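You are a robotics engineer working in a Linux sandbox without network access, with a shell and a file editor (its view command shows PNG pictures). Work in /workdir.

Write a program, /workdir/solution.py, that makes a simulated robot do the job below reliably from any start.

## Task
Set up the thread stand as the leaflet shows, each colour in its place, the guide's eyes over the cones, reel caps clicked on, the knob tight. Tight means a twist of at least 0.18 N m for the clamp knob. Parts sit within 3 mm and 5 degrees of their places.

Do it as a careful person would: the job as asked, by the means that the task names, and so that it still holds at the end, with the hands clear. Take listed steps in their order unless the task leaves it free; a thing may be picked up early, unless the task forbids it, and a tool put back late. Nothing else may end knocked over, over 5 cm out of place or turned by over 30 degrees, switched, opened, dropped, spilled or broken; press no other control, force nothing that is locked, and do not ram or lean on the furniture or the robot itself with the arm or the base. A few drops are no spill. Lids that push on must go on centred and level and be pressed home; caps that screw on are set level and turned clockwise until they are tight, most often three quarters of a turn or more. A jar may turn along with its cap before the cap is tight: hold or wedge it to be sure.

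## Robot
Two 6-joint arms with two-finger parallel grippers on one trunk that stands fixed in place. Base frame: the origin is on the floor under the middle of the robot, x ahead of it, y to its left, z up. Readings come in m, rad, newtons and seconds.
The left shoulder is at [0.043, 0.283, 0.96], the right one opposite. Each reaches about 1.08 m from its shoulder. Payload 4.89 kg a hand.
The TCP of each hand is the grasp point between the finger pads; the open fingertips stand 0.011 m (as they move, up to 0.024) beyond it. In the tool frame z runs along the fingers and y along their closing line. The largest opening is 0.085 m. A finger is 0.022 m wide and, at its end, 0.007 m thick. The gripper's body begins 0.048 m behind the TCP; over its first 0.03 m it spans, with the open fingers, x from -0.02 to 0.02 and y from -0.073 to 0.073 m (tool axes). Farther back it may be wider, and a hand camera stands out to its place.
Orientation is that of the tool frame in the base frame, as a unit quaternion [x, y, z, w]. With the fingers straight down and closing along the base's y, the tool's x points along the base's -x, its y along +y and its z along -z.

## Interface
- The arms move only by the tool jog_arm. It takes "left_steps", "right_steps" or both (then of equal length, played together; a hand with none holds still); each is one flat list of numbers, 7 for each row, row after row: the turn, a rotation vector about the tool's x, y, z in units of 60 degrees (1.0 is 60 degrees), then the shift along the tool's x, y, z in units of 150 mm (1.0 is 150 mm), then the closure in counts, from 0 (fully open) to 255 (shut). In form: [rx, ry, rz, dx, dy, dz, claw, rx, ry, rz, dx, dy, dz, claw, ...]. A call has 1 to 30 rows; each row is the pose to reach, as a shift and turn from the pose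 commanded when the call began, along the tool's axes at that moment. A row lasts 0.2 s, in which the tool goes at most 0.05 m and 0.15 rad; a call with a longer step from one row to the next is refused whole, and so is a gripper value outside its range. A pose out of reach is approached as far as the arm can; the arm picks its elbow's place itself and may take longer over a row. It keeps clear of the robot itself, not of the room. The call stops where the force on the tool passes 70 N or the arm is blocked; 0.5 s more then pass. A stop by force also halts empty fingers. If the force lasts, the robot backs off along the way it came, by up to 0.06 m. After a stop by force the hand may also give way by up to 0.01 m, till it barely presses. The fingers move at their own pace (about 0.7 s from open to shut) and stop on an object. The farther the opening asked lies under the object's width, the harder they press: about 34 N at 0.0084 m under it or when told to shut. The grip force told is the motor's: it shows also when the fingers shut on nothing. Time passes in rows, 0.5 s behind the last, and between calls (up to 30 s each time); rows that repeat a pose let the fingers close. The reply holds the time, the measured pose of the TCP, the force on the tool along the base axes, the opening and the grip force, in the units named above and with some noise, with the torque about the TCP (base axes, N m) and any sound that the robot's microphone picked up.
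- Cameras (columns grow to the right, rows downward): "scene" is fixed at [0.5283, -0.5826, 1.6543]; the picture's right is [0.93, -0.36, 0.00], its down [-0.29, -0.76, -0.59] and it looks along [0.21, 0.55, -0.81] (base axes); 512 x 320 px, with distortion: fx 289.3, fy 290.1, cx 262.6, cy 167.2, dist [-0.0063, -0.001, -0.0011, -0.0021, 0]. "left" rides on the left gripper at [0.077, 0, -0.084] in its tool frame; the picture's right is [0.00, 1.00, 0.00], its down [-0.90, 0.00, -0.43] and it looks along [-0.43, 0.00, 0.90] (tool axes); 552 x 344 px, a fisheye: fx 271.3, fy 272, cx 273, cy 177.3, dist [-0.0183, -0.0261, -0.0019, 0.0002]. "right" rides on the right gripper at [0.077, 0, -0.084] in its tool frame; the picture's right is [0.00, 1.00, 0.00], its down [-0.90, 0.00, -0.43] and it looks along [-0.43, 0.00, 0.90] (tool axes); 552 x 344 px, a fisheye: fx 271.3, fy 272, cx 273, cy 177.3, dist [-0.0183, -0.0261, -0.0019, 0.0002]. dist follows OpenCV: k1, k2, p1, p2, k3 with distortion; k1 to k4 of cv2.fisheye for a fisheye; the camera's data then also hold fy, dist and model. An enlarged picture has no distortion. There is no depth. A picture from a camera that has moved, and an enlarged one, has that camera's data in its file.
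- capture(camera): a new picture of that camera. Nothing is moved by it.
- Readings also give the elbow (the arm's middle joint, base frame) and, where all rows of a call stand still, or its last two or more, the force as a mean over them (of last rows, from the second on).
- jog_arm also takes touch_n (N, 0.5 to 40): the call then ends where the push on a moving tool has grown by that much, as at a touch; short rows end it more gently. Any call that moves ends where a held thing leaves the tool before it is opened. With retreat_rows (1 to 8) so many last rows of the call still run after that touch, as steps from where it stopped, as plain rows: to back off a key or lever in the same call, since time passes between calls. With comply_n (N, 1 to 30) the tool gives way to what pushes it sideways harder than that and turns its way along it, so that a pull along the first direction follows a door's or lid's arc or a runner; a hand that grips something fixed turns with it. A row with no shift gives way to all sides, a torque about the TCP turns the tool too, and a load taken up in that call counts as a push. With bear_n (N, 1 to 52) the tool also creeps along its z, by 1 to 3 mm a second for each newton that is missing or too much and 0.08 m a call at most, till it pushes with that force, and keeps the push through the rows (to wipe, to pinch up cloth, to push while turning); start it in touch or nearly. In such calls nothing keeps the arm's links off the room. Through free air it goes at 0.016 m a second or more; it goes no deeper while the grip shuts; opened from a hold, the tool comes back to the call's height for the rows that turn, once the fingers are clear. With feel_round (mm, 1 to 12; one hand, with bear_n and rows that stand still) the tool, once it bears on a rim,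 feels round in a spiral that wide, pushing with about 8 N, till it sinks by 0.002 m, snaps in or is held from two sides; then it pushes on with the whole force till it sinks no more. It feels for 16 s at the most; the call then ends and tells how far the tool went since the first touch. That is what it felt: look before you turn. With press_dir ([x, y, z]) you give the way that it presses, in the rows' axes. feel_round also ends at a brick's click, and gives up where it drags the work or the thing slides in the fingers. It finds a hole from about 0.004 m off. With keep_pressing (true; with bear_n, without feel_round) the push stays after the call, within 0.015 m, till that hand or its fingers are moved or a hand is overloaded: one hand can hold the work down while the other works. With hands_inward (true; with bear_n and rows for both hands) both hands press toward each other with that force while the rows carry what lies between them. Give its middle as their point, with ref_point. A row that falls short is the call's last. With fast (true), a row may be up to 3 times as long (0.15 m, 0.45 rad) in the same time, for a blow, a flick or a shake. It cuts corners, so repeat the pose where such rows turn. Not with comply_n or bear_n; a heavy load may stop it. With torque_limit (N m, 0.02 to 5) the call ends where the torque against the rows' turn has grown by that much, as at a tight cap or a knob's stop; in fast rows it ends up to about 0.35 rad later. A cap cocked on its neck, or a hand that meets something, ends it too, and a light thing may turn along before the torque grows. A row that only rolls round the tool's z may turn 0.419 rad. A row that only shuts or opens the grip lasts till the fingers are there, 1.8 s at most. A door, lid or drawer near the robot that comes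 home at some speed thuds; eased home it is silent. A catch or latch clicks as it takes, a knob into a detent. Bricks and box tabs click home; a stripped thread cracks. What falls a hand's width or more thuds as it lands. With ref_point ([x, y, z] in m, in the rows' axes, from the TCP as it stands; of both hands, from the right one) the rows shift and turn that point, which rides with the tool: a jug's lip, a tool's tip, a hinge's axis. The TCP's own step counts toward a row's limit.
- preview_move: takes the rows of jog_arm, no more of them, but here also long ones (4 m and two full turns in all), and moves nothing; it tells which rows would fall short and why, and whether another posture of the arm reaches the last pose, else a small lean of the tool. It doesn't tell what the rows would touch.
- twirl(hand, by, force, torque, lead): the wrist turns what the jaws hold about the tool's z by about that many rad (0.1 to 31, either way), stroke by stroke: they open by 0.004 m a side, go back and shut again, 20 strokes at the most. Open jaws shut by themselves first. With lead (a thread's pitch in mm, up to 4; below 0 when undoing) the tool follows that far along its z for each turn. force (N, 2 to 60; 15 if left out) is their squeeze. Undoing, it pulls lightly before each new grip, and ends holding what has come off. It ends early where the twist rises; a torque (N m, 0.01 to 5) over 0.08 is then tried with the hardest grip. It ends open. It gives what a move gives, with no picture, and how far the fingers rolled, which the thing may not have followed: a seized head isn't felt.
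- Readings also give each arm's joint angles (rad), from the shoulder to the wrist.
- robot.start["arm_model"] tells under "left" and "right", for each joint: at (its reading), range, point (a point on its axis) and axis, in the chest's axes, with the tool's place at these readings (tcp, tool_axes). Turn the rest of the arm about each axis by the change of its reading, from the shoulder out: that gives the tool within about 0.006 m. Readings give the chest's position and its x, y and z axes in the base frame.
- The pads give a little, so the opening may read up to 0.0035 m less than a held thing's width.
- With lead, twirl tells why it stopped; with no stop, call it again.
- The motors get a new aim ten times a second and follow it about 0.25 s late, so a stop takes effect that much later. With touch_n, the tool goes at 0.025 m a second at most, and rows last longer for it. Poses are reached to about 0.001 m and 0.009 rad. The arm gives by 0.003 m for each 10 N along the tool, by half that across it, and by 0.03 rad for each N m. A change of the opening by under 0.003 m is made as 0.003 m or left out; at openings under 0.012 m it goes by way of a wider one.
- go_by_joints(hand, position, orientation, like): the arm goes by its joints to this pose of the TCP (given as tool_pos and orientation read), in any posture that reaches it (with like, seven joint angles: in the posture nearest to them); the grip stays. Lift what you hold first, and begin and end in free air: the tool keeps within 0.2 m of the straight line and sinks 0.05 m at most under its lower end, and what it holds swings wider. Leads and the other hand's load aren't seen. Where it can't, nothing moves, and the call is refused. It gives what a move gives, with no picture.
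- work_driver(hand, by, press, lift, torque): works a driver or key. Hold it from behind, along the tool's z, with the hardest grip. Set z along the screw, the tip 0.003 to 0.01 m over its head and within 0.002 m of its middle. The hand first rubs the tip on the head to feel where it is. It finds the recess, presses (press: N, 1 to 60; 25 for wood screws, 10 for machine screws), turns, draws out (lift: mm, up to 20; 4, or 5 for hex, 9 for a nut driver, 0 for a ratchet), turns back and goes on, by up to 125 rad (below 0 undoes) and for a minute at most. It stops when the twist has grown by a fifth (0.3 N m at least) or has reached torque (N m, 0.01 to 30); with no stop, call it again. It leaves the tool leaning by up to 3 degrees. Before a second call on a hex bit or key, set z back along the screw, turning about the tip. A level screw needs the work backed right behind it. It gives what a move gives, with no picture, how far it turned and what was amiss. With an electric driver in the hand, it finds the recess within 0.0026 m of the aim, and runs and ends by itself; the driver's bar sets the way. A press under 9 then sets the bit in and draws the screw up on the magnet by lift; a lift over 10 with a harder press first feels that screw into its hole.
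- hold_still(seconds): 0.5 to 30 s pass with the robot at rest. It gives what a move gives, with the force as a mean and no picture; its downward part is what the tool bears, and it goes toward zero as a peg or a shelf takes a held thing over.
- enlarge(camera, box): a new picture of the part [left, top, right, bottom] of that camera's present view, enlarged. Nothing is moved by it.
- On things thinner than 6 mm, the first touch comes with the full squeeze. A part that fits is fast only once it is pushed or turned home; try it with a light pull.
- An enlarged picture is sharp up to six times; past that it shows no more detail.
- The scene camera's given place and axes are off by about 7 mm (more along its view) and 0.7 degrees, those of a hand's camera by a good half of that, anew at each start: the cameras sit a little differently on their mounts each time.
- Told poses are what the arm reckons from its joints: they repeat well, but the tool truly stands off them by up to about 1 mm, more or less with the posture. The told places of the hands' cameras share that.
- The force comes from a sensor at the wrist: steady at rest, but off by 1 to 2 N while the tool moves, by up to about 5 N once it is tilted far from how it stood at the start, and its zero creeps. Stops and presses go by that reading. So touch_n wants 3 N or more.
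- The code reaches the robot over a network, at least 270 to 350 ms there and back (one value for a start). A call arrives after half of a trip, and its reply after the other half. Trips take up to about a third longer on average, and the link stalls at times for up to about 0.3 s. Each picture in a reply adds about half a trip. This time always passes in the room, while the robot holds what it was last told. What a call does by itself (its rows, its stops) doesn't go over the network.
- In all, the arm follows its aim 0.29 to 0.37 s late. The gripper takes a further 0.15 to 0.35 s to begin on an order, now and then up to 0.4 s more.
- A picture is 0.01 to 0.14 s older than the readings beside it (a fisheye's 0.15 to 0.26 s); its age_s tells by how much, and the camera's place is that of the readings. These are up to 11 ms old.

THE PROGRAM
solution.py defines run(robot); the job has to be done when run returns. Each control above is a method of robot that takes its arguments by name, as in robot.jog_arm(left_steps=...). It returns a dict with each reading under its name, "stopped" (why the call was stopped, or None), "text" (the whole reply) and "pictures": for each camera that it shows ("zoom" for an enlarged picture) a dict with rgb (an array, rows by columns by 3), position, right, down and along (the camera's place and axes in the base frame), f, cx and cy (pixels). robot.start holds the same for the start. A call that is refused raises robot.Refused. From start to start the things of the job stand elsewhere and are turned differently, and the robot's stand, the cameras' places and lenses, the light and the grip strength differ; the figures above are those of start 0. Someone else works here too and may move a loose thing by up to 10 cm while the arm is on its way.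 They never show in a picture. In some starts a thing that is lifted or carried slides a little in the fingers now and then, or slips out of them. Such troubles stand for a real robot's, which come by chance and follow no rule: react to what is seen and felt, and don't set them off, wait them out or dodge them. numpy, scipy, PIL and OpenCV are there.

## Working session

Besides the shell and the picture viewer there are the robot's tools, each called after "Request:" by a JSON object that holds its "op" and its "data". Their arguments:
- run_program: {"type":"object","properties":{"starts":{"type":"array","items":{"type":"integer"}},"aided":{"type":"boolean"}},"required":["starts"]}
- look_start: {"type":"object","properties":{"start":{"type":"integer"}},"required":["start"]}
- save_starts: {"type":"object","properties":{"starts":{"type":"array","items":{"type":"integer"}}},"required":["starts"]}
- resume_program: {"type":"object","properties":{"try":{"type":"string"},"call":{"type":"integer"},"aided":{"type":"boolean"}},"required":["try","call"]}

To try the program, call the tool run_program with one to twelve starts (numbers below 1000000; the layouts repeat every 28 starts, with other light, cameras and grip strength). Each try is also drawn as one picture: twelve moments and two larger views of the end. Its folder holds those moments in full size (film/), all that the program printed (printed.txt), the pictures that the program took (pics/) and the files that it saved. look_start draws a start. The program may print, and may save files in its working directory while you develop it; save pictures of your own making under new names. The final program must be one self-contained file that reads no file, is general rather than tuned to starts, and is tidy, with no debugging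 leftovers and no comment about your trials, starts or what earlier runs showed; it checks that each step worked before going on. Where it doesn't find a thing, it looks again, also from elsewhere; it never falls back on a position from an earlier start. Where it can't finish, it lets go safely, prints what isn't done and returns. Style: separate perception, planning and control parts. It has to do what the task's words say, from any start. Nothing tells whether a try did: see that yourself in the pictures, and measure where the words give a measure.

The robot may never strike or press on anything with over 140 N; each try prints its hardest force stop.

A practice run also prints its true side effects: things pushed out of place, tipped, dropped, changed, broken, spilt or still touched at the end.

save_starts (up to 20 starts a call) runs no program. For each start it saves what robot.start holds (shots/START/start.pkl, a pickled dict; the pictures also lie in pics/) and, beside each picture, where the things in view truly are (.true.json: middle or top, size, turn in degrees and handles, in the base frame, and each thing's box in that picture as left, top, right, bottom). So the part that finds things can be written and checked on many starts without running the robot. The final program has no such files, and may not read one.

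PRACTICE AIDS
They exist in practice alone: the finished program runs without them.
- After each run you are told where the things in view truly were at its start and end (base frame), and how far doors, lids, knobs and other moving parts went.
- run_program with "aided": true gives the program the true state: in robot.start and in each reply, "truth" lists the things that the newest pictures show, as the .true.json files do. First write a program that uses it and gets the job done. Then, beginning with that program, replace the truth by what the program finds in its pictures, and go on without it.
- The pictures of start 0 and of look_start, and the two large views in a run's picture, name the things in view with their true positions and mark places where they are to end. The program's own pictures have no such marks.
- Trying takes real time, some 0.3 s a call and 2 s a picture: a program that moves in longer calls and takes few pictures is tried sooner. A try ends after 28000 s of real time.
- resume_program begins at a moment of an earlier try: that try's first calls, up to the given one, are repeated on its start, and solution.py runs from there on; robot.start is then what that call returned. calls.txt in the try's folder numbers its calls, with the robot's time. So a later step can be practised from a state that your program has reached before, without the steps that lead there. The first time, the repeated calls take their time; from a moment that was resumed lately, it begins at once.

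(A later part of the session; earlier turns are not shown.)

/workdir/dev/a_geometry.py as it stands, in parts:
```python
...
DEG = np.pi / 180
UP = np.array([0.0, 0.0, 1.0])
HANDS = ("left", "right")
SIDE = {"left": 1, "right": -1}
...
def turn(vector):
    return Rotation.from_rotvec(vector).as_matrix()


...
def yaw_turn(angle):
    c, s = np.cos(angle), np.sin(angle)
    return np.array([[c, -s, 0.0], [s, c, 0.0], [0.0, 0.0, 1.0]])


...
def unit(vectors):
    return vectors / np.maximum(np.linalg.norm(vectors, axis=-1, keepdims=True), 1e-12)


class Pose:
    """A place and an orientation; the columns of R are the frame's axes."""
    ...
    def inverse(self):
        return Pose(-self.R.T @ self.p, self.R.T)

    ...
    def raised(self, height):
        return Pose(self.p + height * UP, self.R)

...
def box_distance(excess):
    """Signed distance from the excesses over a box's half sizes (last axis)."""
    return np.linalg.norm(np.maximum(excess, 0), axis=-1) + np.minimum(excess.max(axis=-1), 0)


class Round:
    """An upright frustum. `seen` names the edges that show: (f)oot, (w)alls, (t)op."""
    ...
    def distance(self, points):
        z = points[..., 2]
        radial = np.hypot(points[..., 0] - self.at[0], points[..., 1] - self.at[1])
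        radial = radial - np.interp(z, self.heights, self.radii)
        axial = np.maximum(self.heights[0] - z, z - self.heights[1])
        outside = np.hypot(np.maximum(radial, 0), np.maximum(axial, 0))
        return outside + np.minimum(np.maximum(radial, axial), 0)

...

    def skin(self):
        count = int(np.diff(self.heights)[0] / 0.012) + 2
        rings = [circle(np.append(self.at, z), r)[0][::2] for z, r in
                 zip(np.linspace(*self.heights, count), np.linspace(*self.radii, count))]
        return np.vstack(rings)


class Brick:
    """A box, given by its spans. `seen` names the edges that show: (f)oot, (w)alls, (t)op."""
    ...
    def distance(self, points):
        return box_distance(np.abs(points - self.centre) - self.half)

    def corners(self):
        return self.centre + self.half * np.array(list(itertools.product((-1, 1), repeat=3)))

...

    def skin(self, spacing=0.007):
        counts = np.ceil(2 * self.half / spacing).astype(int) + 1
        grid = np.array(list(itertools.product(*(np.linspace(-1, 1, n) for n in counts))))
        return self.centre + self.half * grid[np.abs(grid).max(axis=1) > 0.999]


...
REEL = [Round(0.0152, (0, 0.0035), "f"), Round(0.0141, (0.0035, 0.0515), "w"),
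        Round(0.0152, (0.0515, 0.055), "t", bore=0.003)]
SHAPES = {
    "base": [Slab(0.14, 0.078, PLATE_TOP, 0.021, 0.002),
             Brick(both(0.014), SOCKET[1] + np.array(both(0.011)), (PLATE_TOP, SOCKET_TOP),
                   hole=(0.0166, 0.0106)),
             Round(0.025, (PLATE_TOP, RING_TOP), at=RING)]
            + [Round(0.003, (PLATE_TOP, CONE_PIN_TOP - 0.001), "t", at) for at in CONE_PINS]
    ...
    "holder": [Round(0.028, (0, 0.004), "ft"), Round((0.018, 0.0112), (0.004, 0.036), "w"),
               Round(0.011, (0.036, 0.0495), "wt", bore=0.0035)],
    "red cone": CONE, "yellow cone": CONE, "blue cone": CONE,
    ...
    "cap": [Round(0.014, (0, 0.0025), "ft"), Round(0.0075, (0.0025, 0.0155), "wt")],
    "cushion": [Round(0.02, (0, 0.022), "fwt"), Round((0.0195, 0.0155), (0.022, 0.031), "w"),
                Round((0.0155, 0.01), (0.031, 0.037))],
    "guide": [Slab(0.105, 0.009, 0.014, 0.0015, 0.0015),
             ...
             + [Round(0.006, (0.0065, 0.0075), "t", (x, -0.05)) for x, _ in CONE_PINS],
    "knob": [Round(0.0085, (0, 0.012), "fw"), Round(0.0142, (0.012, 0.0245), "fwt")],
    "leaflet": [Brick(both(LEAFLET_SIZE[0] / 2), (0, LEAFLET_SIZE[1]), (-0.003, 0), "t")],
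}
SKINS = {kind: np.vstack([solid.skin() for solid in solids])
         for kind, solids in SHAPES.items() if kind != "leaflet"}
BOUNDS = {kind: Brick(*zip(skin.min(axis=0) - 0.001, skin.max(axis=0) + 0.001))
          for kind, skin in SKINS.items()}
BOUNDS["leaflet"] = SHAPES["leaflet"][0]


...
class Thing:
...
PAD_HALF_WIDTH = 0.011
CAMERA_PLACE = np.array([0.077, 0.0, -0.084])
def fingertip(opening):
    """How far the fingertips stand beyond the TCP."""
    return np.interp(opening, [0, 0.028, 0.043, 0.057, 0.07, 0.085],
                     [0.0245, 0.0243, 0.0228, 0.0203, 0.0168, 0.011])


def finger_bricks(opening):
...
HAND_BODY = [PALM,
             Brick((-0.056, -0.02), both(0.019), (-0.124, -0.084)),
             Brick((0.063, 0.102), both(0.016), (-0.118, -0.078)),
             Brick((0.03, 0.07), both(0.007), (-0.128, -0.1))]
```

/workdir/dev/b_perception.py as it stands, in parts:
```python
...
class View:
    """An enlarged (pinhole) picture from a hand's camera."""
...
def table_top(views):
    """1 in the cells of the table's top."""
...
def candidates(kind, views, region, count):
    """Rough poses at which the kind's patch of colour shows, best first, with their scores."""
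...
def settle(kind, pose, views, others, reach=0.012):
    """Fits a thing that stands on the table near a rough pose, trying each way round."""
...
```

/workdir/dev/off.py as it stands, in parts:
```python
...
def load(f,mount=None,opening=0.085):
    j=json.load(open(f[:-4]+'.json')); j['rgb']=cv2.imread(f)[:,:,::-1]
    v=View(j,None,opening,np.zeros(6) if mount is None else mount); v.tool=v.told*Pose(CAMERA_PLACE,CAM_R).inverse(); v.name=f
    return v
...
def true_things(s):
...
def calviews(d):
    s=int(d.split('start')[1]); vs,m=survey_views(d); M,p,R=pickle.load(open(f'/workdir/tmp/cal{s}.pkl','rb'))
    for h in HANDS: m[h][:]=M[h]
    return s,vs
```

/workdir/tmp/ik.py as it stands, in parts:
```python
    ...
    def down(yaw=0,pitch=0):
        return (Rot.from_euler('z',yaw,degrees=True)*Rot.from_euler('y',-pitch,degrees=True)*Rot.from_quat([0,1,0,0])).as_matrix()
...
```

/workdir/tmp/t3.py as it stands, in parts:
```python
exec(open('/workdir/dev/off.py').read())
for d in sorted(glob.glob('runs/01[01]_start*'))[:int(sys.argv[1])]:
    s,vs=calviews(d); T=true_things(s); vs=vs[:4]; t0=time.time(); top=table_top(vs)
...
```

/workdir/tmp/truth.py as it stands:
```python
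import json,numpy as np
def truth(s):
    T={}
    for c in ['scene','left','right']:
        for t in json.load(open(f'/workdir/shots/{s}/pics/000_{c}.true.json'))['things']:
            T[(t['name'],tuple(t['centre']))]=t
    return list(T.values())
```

View /workdir/tmp/g.png

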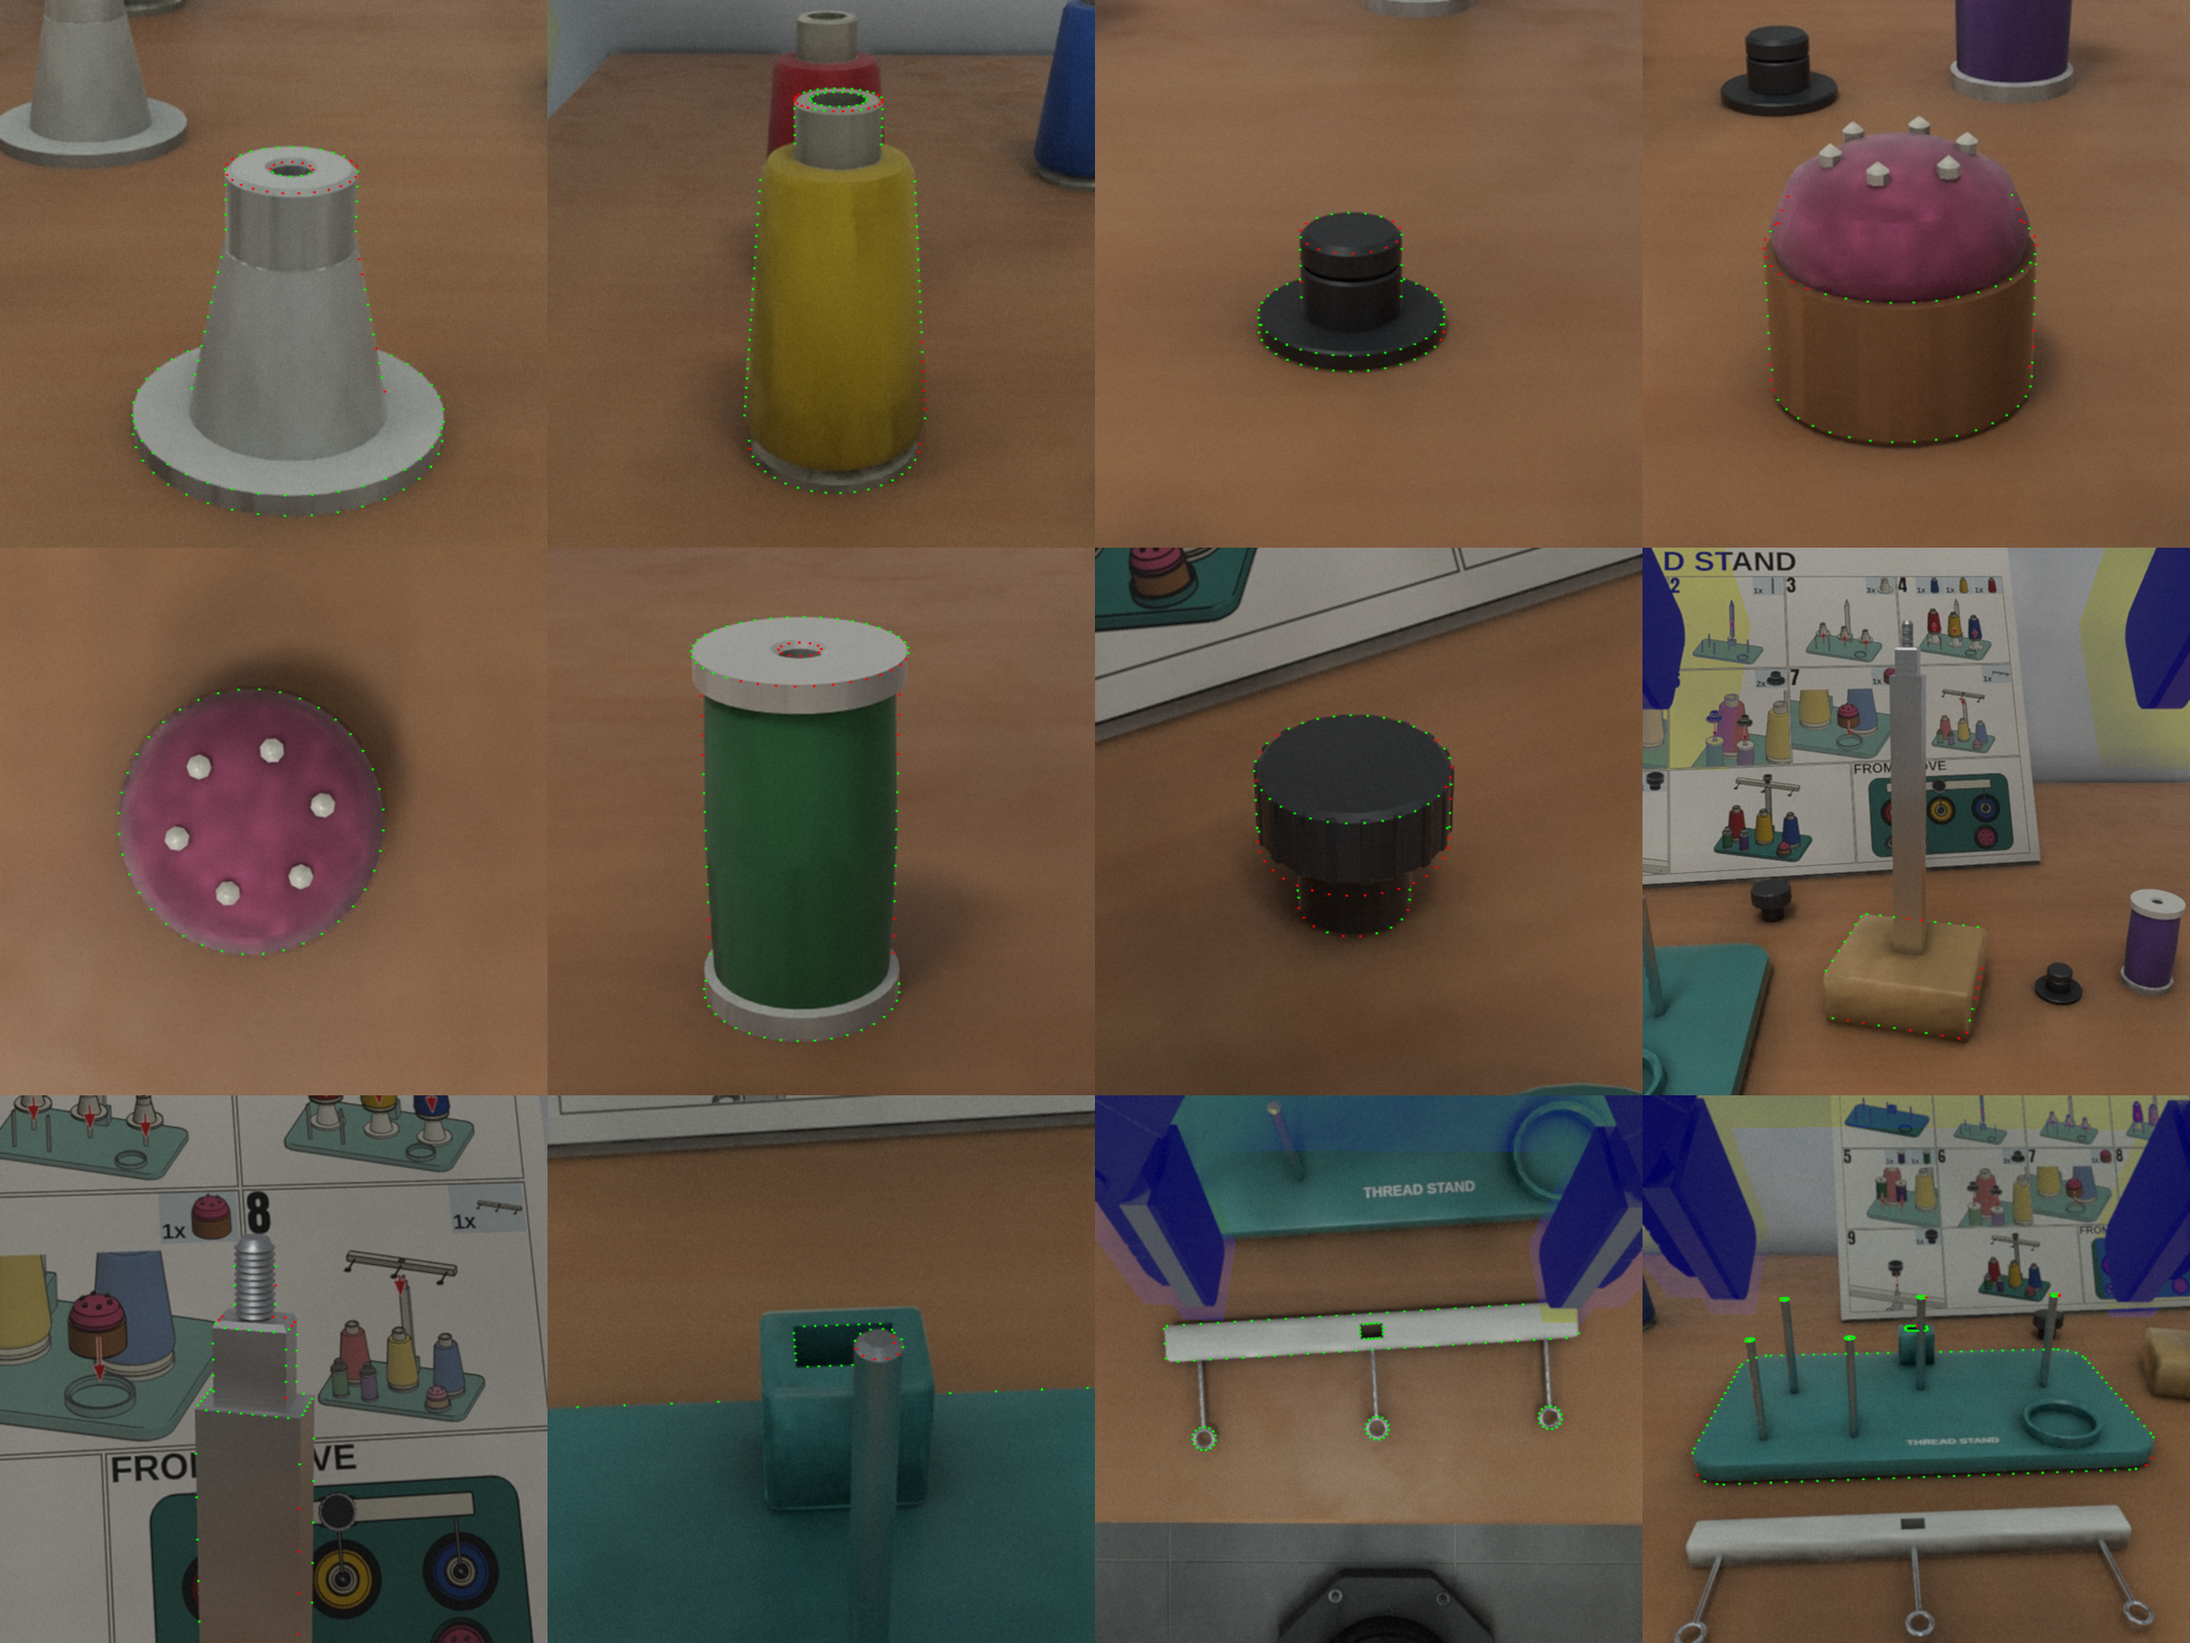

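```bash
cd /workdir && python - <<'EOF'
s=open('dev/a_geometry.py').read()
s=s.replace('''Round(0.0152, (0.0515, 0.055), "t", bore=0.003)]''','''Round(0.0152, (0.0515, 0.055), "t")]''')
s=s.replace('''Round(0.011, (0.036, 0.0495), "wt", bore=0.0035)]''','''Round(0.011, (0.036, 0.0495), "wt")]''')
s=s.replace('''"knob": [Round(0.0085, (0, 0.012), "fw"), Round(0.0142, (0.012, 0.0245), "fwt")],''','''"knob": [Round(0.0085, (0, 0.014), "fw"), Round(0.0142, (0.014, 0.0245), "fwt")],''')
s=s.replace('''Round((0.0195, 0.0155), (0.022, 0.031), "w"),
                Round((0.0155, 0.01), (0.031, 0.037))],''','''Round((0.0195, 0.017), (0.022, 0.029), "w"),
                Round((0.017, 0.011), (0.029, 0.036))],''')
s=s.replace('''SKINS = {kind: np.vstack([solid.skin() for solid in solids])
         for kind, solids in SHAPES.items() if kind != "leaflet"}
BOUNDS = {kind: Brick(*zip(skin.min(axis=0) - 0.001, skin.max(axis=0) + 0.001))
          for kind, skin in SKINS.items()}
BOUNDS["leaflet"] = SHAPES["leaflet"][0]
''','''SKINS = {kind: np.vstack([solid.skin() for solid in solids]) for kind, solids in SHAPES.items()}
BOUNDS = {kind: Brick(*zip(skin.min(axis=0) - 0.001, skin.max(axis=0) + 0.001))
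          for kind, skin in SKINS.items()}
''')
s=s.replace('''    def skin(self, spacing=0.007):
        counts = np.ceil(2 * self.half / spacing).astype(int) + 1
        grid = np.array(list(itertools.product(*(np.linspace(-1, 1, n) for n in counts))))
        return self.centre + self.half * grid[np.abs(grid).max(axis=1) > 0.999]
''','''    def skin(self):
        counts = np.minimum(np.ceil(2 * self.half / 0.007).astype(int) + 1, 22)
        grid = np.array(list(itertools.product(*(np.linspace(-1, 1, n) for n in counts))))
        on_side = np.abs(grid[:, :2]).max(axis=1) > 0.999
        return self.centre + self.half * grid[on_side | (grid[:, 2] > 0.999)]
''')
open('dev/a_geometry.py','w').write(s)
EOF
cat > dev/c_planning.py <<'EOF'


# ======================================================================================
# Planning
# ======================================================================================

ARM_AXIS, SHOULDER_HEIGHT = np.array([0.06, 0.42]), 0.96
UPPER_ARM, FOREARM, WRIST_ASIDE, WRIST_LINK, TOOL_LENGTH = 0.425, 0.392, 0.134, 0.1, 0.242
ROLL_LIMIT = 2.95
SPARE_OPENING = 0.014


def tool_axes(azimuth, lean):
    """Fingers down, closing across `azimuth` and leaning toward it; the camera is on the other side."""
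    return yaw_turn(azimuth) @ turn([0, -lean, 0]) @ np.diag([-1.0, 1.0, -1.0])


def azimuth_of(tool):
    return np.arctan2(-tool.R[0, 1], tool.R[1, 1])


class Posture:
    """The arm's shape for a tool pose: the reach that it has to spare, its wrist's roll, its links."""

    def __init__(self, hand, tool):
        side, along = SIDE[hand], tool.R[:, 2]
        shoulder = np.array([ARM_AXIS[0], side * ARM_AXIS[1], SHOULDER_HEIGHT])
        wrist = tool.p - TOOL_LENGTH * along
        x, y, _ = wrist - shoulder
        self.heading = np.arctan2(y, x) + side * np.arcsin(WRIST_ASIDE / max(np.hypot(x, y), 0.2))
        outward, aside = yaw_turn(self.heading).T[:2]
        link = unit(np.cross(along, aside))
        joint = wrist - WRIST_LINK * link
        out, high = (joint - shoulder) @ outward, joint[2] - shoulder[2]
        span = np.hypot(out, high)
        self.spare = min(UPPER_ARM + FOREARM - span, span - 0.22)
        self.roll = np.arctan2(tool.R[:, 0] @ np.cross(along, link), -tool.R[:, 0] @ link)
        cosine = (span ** 2 + UPPER_ARM ** 2 - FOREARM ** 2) / (2 * span * UPPER_ARM)
        rise = np.arctan2(high, out) + np.arccos(np.clip(cosine, -1, 1))
        elbow = shoulder + UPPER_ARM * (np.cos(rise) * outward + np.sin(rise) * UP)
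        forearm_end = joint + side * WRIST_ASIDE * aside
        self.links = [(tool.p - 0.14 * along, wrist - 0.015 * along, 0.042), (wrist, joint - 0.015 * link, 0.047),
                      (joint, forearm_end + side * 0.01 * aside, 0.055), (forearm_end, elbow, 0.052)]

    def holds(self, spare):
        return self.spare >= spare and abs(self.roll) <= ROLL_LIMIT


class Body:
    """The hand at one opening, with what it holds (a thing whose pose is in the tool frame)."""

    def __init__(self, hand, opening, held=None):
        bricks = finger_bricks(opening) + HAND_BODY
        self.hand, self.held = hand, held
        self.centres = np.array([brick.centre for brick in bricks])
        self.halves = np.array([brick.half for brick in bricks])
        self.corners = np.vstack([brick.corners() for brick in bricks])

    def room(self, tool, points, posture=None):
        """The gap between the hand, the arm and the load on one side and points on the other."""
        local = tool.local(points)
        gaps = [0.05]
        near = local[(np.abs(local - [0.02, 0, -0.05]) < 0.125).all(axis=1)]
        if len(near):
            gaps.append(box_distance(np.abs(near[:, None] - self.centres) - self.halves).min())
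        for start, end, radius in (posture or Posture(self.hand, tool)).links:
            low = min(start[2], end[2]) - radius
            gaps.append(low - TABLE_HEIGHT)
            high = points[points[:, 2] > low - 0.05]
            if len(high):
                share = np.clip((high - start) @ (end - start) / ((end - start) ** 2).sum(), 0, 1)
                gaps.append(np.linalg.norm(high - start - share[:, None] * (end - start), axis=1).min() - radius)
        if self.held and len(points):
            gaps.append(self.held.distance(local).min())
        return min(gaps)

    def depth(self, tool):
        """How far the lowest point of the hand or its load hangs under the TCP."""
        points = np.vstack([self.corners, self.held.skin()]) if self.held else self.corners
        return -(points @ tool.R[2]).min()


def skin_of(things):
    return np.vstack([np.zeros((0, 3))] + [thing.skin() for thing in things])


@dataclass(frozen=True)
class Grip:
    """Where a part is held. The tool's axis crosses the part's at `crossing`; the tips stay over `floor`."""
    width: float
    floor: float
    crossing: float
    azimuths: tuple = None
    offset: float = 0.0
    cost: float = 0.0

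    def tool(self, azimuth, lean):
        """The tool's pose in the part's frame."""
        axes = tool_axes(azimuth, lean)
        beyond = (self.crossing - self.floor - PAD_HALF_WIDTH * abs(np.sin(lean))) / np.cos(lean)
        return Pose([self.offset, 0, self.crossing] + (beyond - fingertip(self.width)) * axes[:, 2], axes)


ACROSS_Y, ACROSS_X = (0, np.pi), (np.pi / 2, -np.pi / 2)
GRIPS = {
    "mast": [Grip(0.010, 0.148, 0.168, ACROSS_Y), Grip(0.016, 0.148, 0.168, ACROSS_X, cost=0.3)],
    "holder": [Grip(0.022, 0.0365, 0.047)],
    **{f"{colour} cone": [Grip(0.024, 0.098, 0.109)] for colour in ("red", "yellow", "blue")},
    **{f"{colour} reel": [Grip(0.030, 0.035, 0.048)] for colour in ("green", "purple")},
    "cap": [Grip(0.015, 0.0037, 0.014)],
    "cushion": [Grip(0.040, 0.010, 0.021)],
    "guide": [Grip(0.018, 0.002, 0.013, ACROSS_Y, offset, cost=(offset / 0.03) ** 2)
              for offset in (0.018, -0.018, 0.04, -0.04, 0.065, -0.065)],
    "knob": [Grip(0.028, 0.010, 0.021)],
}
AZIMUTHS = np.arange(0, 360, 10) * DEG
LEANS = sorted(np.arange(-55, 56, 5) * DEG, key=abs)


@dataclass
class Station:
    """A way to stand at a part: the tool's pose in the part's frame and what it costs."""
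    cost: float
    tool: Pose
    roll: float


def station(body, part, tool_in_part, rise, points, to_beat=np.inf):
    """Judges one tool pose at a part, from which the hand must be able to go up by `rise`."""
    tool = part.pose * tool_in_part
    low, high = Posture(body.hand, tool), Posture(body.hand, tool.raised(rise))
    spare = min(low.spare, high.spare)
    if not (low.holds(0.012) and high.holds(0.012)):
        return None
    cost = (max(0.04 - spare, 0) / 0.02) ** 2 + 0.1 * (low.roll / np.pi) ** 2 + 4 * max(abs(low.roll) - 2.7, 0)
    if cost >= to_beat:
        return None
    room = body.room(tool, points, low)
    if room < 0.002 or body.room(tool, part.skin(), low) < 0.0003 or tool.p[2] - body.depth(tool) < TABLE_HEIGHT:
        return None
    cost += (max(0.018 - room, 0) / 0.007) ** 2
    return Station(cost, tool_in_part, low.roll) if cost < to_beat else None


def best_station(body, part, tools, rise, points):
    best = None
    for tool in tools:
        best = station(body, part, tool, rise, points, best.cost if best else np.inf) or best
    return best


def foot_sight(tool_in_part):
    """The angle, from the fingers' way toward the camera's side, at which the camera sees the part's foot."""
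    x, _, z = tool_in_part.inverse().p - CAMERA_PLACE
    return np.arctan2(x, z)


@dataclass
class Plan:
    """How one part is taken and set down."""
    cost: float
    hand: str
    grip: Grip
    lean: float
    take: Station
    put: Station


def plan_transfer(part, goal, rises, things, hands=HANDS):
    """The cheapest way to take `part` and set it down as `goal`; `rises` is the headroom at each."""
    points = skin_of(thing for thing in things if thing is not part)
    best = None
    for lean, grip, hand in itertools.product(LEANS, GRIPS[part.kind], hands):
        cost = grip.cost + (lean / (28 * DEG)) ** 2
        if (best and cost >= best.cost) or foot_sight(grip.tool(0, lean)) > 7 * DEG:
            continue
        body = Body(hand, grip.width + SPARE_OPENING)
        if grip.azimuths is None:
            tools = [grip.tool(azimuth, lean) for azimuth in AZIMUTHS]
            pairs = [(tools, tools)]
        else:
            flips = (0, np.pi) if part.kind == "mast" else (0,)
            pairs = [([grip.tool(azimuth, lean)], [grip.tool(azimuth + flip, lean) for flip in flips])
                     for azimuth in grip.azimuths]
        for takes, puts in pairs:
            put = best_station(body, goal, puts, rises[1], points)
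            take = put and best_station(body, part, takes, rises[0], points)
            if take and (not best or cost + take.cost + put.cost < best.cost):
                best = Plan(cost + take.cost + put.cost, hand, grip, lean, take, put)
    return best
EOF
cat > tmp/t5.py <<'EOF'
exec(open('/workdir/dev/off.py').read())
out={}
for s in range(28):
    d=pickle.load(open(f'shots/{s}/start.pkl','rb')); pic=d['pictures']['scene']
    v=View(pic,Pose([0,0,5]),0.085,np.zeros(6)); v.open_to_view=lambda:np.ones(v.rgb.shape[:2],np.float32)
    top=table_top([v])
    fits=[settle('leaflet',P,[v],[],0.03) for P,sc in candidates('leaflet',[v],top,10) if P.p[0]>0.95]
    f=max(fits,key=lambda f:f.support); out[s]=(f.pose.p,f.pose.R); print(s,'%.2f'%f.support,f.pose.p.round(3),round(f.pose.yaw/DEG),end=' | ')
pickle.dump(out,open('tmp/leaflets.pkl','wb'))
EOF
python tmp/t5.py
```

```text
0 0.49 [1.145 0.268 0.742] -142 | 1 0.70 [1.045 0.106 0.742] -82 | 2 0.52 [ 1.151 -0.47   0.742] -48 | 3 0.57 [ 1.177 -0.112  0.742] -64 | 4 0.69 [ 1.06  -0.002  0.742] -78 | 5 0.53 [ 1.12  -0.374  0.742] -52 | 6 0.90 [ 1.021 -0.033  0.742] -88 | 7 0.85 [ 1.064 -0.061  0.742] -95 | 8 0.50 [1.163 0.342 0.742] -134 | 9 0.46 [ 1.202 -0.2    0.742] -86 | 10 0.77 [1.049 0.104 0.742] -93 | 11 0.51 [ 1.097 -0.027  0.742] -80 | 12 0.46 [ 1.247 -0.025  0.742] -96 | 13 0.51 [1.123 0.306 0.742] -134 | 14 0.84 [1.031 0.172 0.743] -93 | 15 0.96 [ 1.029 -0.042  0.741] -95 | 16 0.69 [1.007 0.076 0.742] -86 | 17 0.52 [1.078 0.182 0.742] -125 | 18 0.61 [ 1.106 -0.127  0.742] -84 | 19 0.51 [1.192 0.51  0.742] -133 | 20 0.40 [ 1.239 -0.015  0.742] -93 | 21 0.70 [1.076 0.017 0.742] -93 | 22 0.42 [ 1.206 -0.369  0.742] -52 | 23 0.48 [ 1.16  -0.035  0.742] -20 | 24 0.82 [ 1.031 -0.011  0.742] -88 | 25 0.53 [1.156 0.243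 0.742] -131 | 26 0.50 [1.155 0.2   0.742] -141 | 27 0.37 [ 1.271 -0.097  0.742] -86 | 
```

```bash
cd /workdir && cat > tmp/t5.py <<'EOF'
exec(open('/workdir/dev/off.py').read())
out={}
for d in sorted(glob.glob('runs/01[01]_start*')):
    s,vs=calviews(d); vs=vs[:4]; top=table_top(vs)
    fits=[settle('leaflet',P,vs,[],0.03) for P,sc in candidates('leaflet',vs,top,8)]
    f=max(fits,key=lambda f:f.support); out[s]=(f.pose.p,f.pose.R); print(s,'%.2f'%f.support,fits.index(f),f.pose.p.round(3),round(f.pose.yaw/DEG),end=' | ')
pickle.dump(out,open('tmp/leaflets.pkl','wb'))
EOF
python tmp/t5.py
cat >> dev/off.py <<'EOF'
def layout(s):
    T=true_things(s); L=pickle.load(open('/workdir/tmp/leaflets.pkl','rb'))
    T.append(Thing('leaflet',Pose(*L[s]) if s in L else Pose([1.04,0.03,0.742],yaw_turn(-np.pi/2)@turn([np.pi/3,0,0]))))
    return T
EOF
cat > tmp/t6.py <<'EOF'
exec(open('/workdir/dev/off.py').read())
steps=[('mast',(*SOCKET,.013),.042)]+[('holder',(*p,.013),.084) for p in CONE_PINS]+[(c+' cone',(*p,.017),.084) for c,p in zip(('red','yellow','blue'),CONE_PINS)]+[(c+' reel',(*p,.013),.08) for c,p in zip(('green','purple'),REEL_PINS)]+[('cap',(*p,.068),.08) for p in REEL_PINS]+[('cushion',(*RING,.013),.021),('guide',(*SOCKET,.193),.218),('knob',(*SOCKET,.207),.218)]
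for s in range(int(sys.argv[1]),int(sys.argv[2])):
    T=layout(s); base=[t for t in T if t.kind=='base'][0]; done=set(); out=[]; t0=time.time()
    for k,at,entry in steps:
        part=[t for t in T if t.kind==k and t not in done][0]
        goal=Thing(k,base.pose*Pose(at))
        p=plan_transfer(part,goal,(0.04 if k=='mast' else 0.03,entry-at[2]+0.012),T)
        out.append('%s:%s'%(k[:3],'NONE' if not p else '%s%d/%.1f'%(p.hand[0].upper(),round(p.lean/DEG),p.cost)))
        part.pose=goal.pose; done.add(part)
    print(s,' '.join(out),'%.0fs'%(time.time()-t0),flush=True)
EOF
(python tmp/t6.py 0 14 > tmp/o1.txt & python tmp/t6.py 14 28 > tmp/o2.txt; wait; cat tmp/o1.txt tmp/o2.txt)
```

```text
1 1.00 0 [1.025 0.11  0.743] -86 | 2 0.92 3 [ 1.04  -0.128  0.741] -93 | 3 1.00 0 [1.049 0.092 0.744] -86 | 8 0.99 2 [1.049 0.036 0.744] -90 | 12 0.94 7 [1.04  0.03  0.743] -95 | 13 1.00 1 [1.041 0.02  0.744] -88 | 15 1.00 0 [ 1.036 -0.049  0.743] -95 | 20 1.00 1 [ 1.043 -0.044  0.744] -92 | 22 1.00 0 [1.044 0.078 0.745] -100 | 27 1.00 0 [1.08  0.117 0.742] -96 | 4 1.00 0 [1.038 0.018 0.744] -83 | 6 0.96 6 [ 1.004 -0.059  0.744] -90 | 7 0.96 0 [ 1.036 -0.065  0.743] -95 | 9 0.99 1 [ 1.061 -0.008  0.742] -94 | 0 mas:R15/0.7 hol:L0/0.2 hol:L15/0.4 hol:L5/0.2 red:L0/0.0 yel:L10/0.1 blu:L10/0.1 gre:R5/0.1 pur:R45/3.4 cap:R5/3.8 cap:R5/3.8 cus:R5/3.3 gui:R35/2.6 kno:R20/1.1 20s
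1 mas:R15/0.6 hol:R15/0.4 hol:L-35/2.1 hol:L0/0.2 red:L20/0.5 yel:L5/0.7 blu:L0/0.0 gre:R20/7.4 pur:NONE cap:R25/4.7 cap:R30/5.1 cus:L5/3.9 gui:L-10/1.2 kno:L20/0.6 11s
2 mas:R0/0.0 hol:L0/0.2 hol:L15/0.5 hol:L0/0.2 red:L5/0.0 yel:L25/1.0 blu:L20/0.6 gre:R-10/0.2 pur:R10/4.3 cap:R-5/3.8 cap:R-5/3.8 cus:R5/4.3 gui:L-10/1.1 kno:R0/0.1 20s
3 mas:R25/1.1 hol:L5/0.2 hol:L15/0.4 hol:L20/0.7 red:L10/0.1 yel:L15/0.3 blu:L25/0.8 gre:L5/0.1 pur:R45/3.4 cap:R10/3.9 cap:R5/3.8 cus:R5/3.3 gui:R-35/2.8 kno:R25/1.4 19s
4 mas:R25/1.1 hol:L0/0.2 hol:L15/0.4 hol:R5/0.2 red:L5/0.0 yel:L30/1.1 blu:L25/0.8 gre:R15/0.3 pur:R45/3.4 cap:R10/3.9 cap:R5/3.8 cus:R5/3.3 gui:L40/4.1 kno:R25/1.7 20s
5 mas:R15/0.6 hol:L0/0.2 hol:L15/0.4 hol:L5/0.2 red:L0/0.0 yel:L10/0.1 blu:L15/0.3 gre:R10/0.1 pur:R45/3.4 cap:R5/3.8 cap:R5/3.8 cus:R5/3.3 gui:L25/1.9 kno:R20/0.9 20s
6 mas:R15/0.6 hol:L0/0.2 hol:L15/0.4 hol:L10/0.3 red:L20/0.5 yel:L10/0.1 blu:L10/0.1 gre:L5/0.1 pur:R45/3.4 cap:R5/3.8 cap:R15/4.0 cus:R25/3.9 gui:L20/1.9 kno:L15/0.6 24s
7 mas:R20/0.8 hol:L0/0.2 hol:L15/0.4 hol:L5/0.2 red:L25/0.8 yel:L10/0.1 blu:R25/1.0 gre:R10/0.1 pur:R45/3.4 cap:R5/3.8 cap:R5/3.8 cus:R5/3.3 gui:L-15/1.3 kno:R25/1.1 23s
8 mas:R20/0.7 hol:L25/1.0 hol:L15/0.5 hol:L5/0.2 red:L25/0.8 yel:L15/0.3 blu:L0/0.0 gre:NONE pur:L45/3.4 cap:L15/4.2 cap:L5/3.9 cus:L-10/3.3 gui:R10/1.1 kno:R10/0.2 16s
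9 mas:R0/0.0 hol:L15/0.4 hol:R-5/0.6 hol:L0/0.2 red:L15/0.3 yel:L5/0.0 blu:L25/1.1 gre:R0/0.5 pur:NONE cap:R5/3.8 cap:R5/3.8 cus:NONE gui:L10/1.1 kno:R10/0.2 15s
10 mas:R10/0.5 hol:L0/0.2 hol:L15/0.4 hol:R0/0.2 red:L0/0.0 yel:L10/0.1 blu:L10/0.1 gre:R15/0.3 pur:R45/3.4 cap:R5/3.8 cap:R5/3.8 cus:R5/3.3 gui:R15/1.5 kno:R35/1.8 22s
11 mas:R25/1.1 hol:R0/0.2 hol:R25/2.0 hol:L0/0.2 red:L15/0.3 yel:L5/0.3 blu:L5/0.0 gre:R5/1.0 pur:R15/4.4 cap:R5/3.8 cap:R10/3.9 cus:NONE gui:R10/1.1 kno:L5/0.1 14s
12 mas:R0/0.0 hol:L5/0.2 hol:L-5/0.6 hol:L0/0.2 red:L25/0.8 yel:L10/0.3 blu:L0/0.0 gre:R-5/0.1 pur:R0/3.7 cap:R5/3.8 cap:R5/3.8 cus:NONE gui:R-10/1.1 kno:R0/0.1 17s
13 mas:R15/0.6 hol:L0/0.2 hol:L30/1.5 hol:L5/0.2 red:L5/0.0 yel:L10/0.1 blu:L10/0.1 gre:R5/0.1 pur:R45/3.4 cap:R20/4.3 cap:R5/3.8 cus:L10/3.3 gui:R25/3.0 kno:L15/0.4 22s
14 mas:L15/0.3 hol:L20/0.8 hol:L15/0.4 hol:L0/0.2 red:L0/0.0 yel:L10/0.1 blu:L0/0.0 gre:L30/1.5 pur:R45/3.4 cap:L10/3.9 cap:L5/3.8 cus:L10/3.3 gui:L10/1.2 kno:L30/1.5 19s
15 mas:R0/0.0 hol:R5/0.2 hol:L30/1.8 hol:L0/0.2 red:R10/0.1 yel:L30/2.2 blu:L5/0.0 gre:R15/3.3 pur:R15/4.9 cap:R20/4.3 cap:R15/4.2 cus:NONE gui:L10/1.2 kno:R5/0.3 14s
16 mas:R20/0.8 hol:L15/0.4 hol:L15/0.4 hol:L5/0.2 red:L0/0.0 yel:L10/0.1 blu:L10/0.1 gre:L5/0.1 pur:R45/3.4 cap:L5/3.8 cap:R10/3.9 cus:L10/3.3 gui:L20/2.0 kno:R20/1.2 23s
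17 mas:R15/0.6 hol:L0/0.2 hol:L15/0.4 hol:L10/0.3 red:L0/0.0 yel:L10/0.1 blu:L15/0.3 gre:L5/0.1 pur:R45/3.4 cap:R5/3.8 cap:R5/3.8 cus:R5/3.3 gui:R25/1.8 kno:R20/0.8 21s
18 mas:R10/0.4 hol:L0/0.2 hol:L15/0.4 hol:L20/0.7 red:L5/0.0 yel:L15/0.3 blu:L30/1.1 gre:R5/0.1 pur:R45/3.4 cap:R5/3.8 cap:R5/3.8 cus:R10/3.3 gui:R20/1.6 kno:R20/0.6 22s
19 mas:R20/0.5 hol:L15/0.4 hol:L-45/5.1 hol:L0/0.2 red:L15/0.3 yel:L40/4.3 blu:L5/0.0 gre:R20/7.1 pur:R20/6.3 cap:R15/4.0 cap:R20/4.4 cus:NONE gui:L-5/1.2 kno:L10/0.2 16s
20 mas:R10/0.5 hol:L0/0.2 hol:L25/0.9 hol:L15/0.4 red:L0/0.0 yel:L10/0.1 blu:L15/0.3 gre:R5/0.1 pur:L45/3.4 cap:R5/3.8 cap:R5/3.8 cus:R5/3.3 gui:L25/1.8 kno:R20/0.8 22s
21 mas:R20/0.8 hol:L15/0.4 hol:L15/0.4 hol:L0/0.2 red:L30/1.2 yel:L10/0.1 blu:L5/0.0 gre:R15/0.3 pur:R45/3.4 cap:R5/3.8 cap:R5/3.8 cus:R5/3.3 gui:L20/1.8 kno:R25/1.1 22s
22 mas:R20/0.8 hol:L5/0.2 hol:R15/0.4 hol:L30/1.6 red:L10/0.1 yel:L20/0.5 blu:L35/1.6 gre:R5/0.1 pur:R45/3.4 cap:R5/3.8 cap:R5/3.8 cus:R5/3.3 gui:L40/4.8 kno:R20/1.5 19s
23 mas:R10/0.4 hol:L30/1.6 hol:L15/0.4 hol:R0/0.2 red:L5/0.0 yel:L15/0.3 blu:L25/0.8 gre:R5/0.1 pur:R45/3.4 cap:L5/3.8 cap:R5/3.8 cus:R5/3.3 gui:R20/1.5 kno:R15/0.6 23s
24 mas:R15/0.4 hol:R15/0.6 hol:L15/0.4 hol:L15/0.4 red:L0/0.0 yel:L15/0.3 blu:L15/0.3 gre:R10/0.1 pur:R45/3.4 cap:R5/3.8 cap:R5/3.8 cus:R5/3.3 gui:R15/1.5 kno:R15/0.5 22s
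25 mas:R15/0.3 hol:L5/0.2 hol:L15/0.4 hol:L15/0.4 red:L0/0.0 yel:L25/0.8 blu:L15/0.3 gre:R5/0.1 pur:R45/3.4 cap:R5/3.8 cap:R5/3.8 cus:R15/3.3 gui:R15/1.4 kno:R15/0.5 22s
26 mas:R10/0.4 hol:L0/0.2 hol:L15/0.4 hol:L25/1.0 red:L5/0.0 yel:L25/0.8 blu:L25/0.9 gre:R5/0.1 pur:R45/3.4 cap:R5/3.8 cap:R5/3.8 cus:R5/3.3 gui:R-25/1.9 kno:R20/0.7 23s
27 mas:R25/0.9 hol:L0/0.2 hol:L30/1.8 hol:R50/4.7 red:L5/0.0 yel:L30/1.9 blu:R35/1.6 gre:R5/0.1 pur:R-20/3.6 cap:R5/3.8 cap:R10/3.9 cus:R20/3.5 gui:L15/1.3 kno:R25/0.9 18s
```

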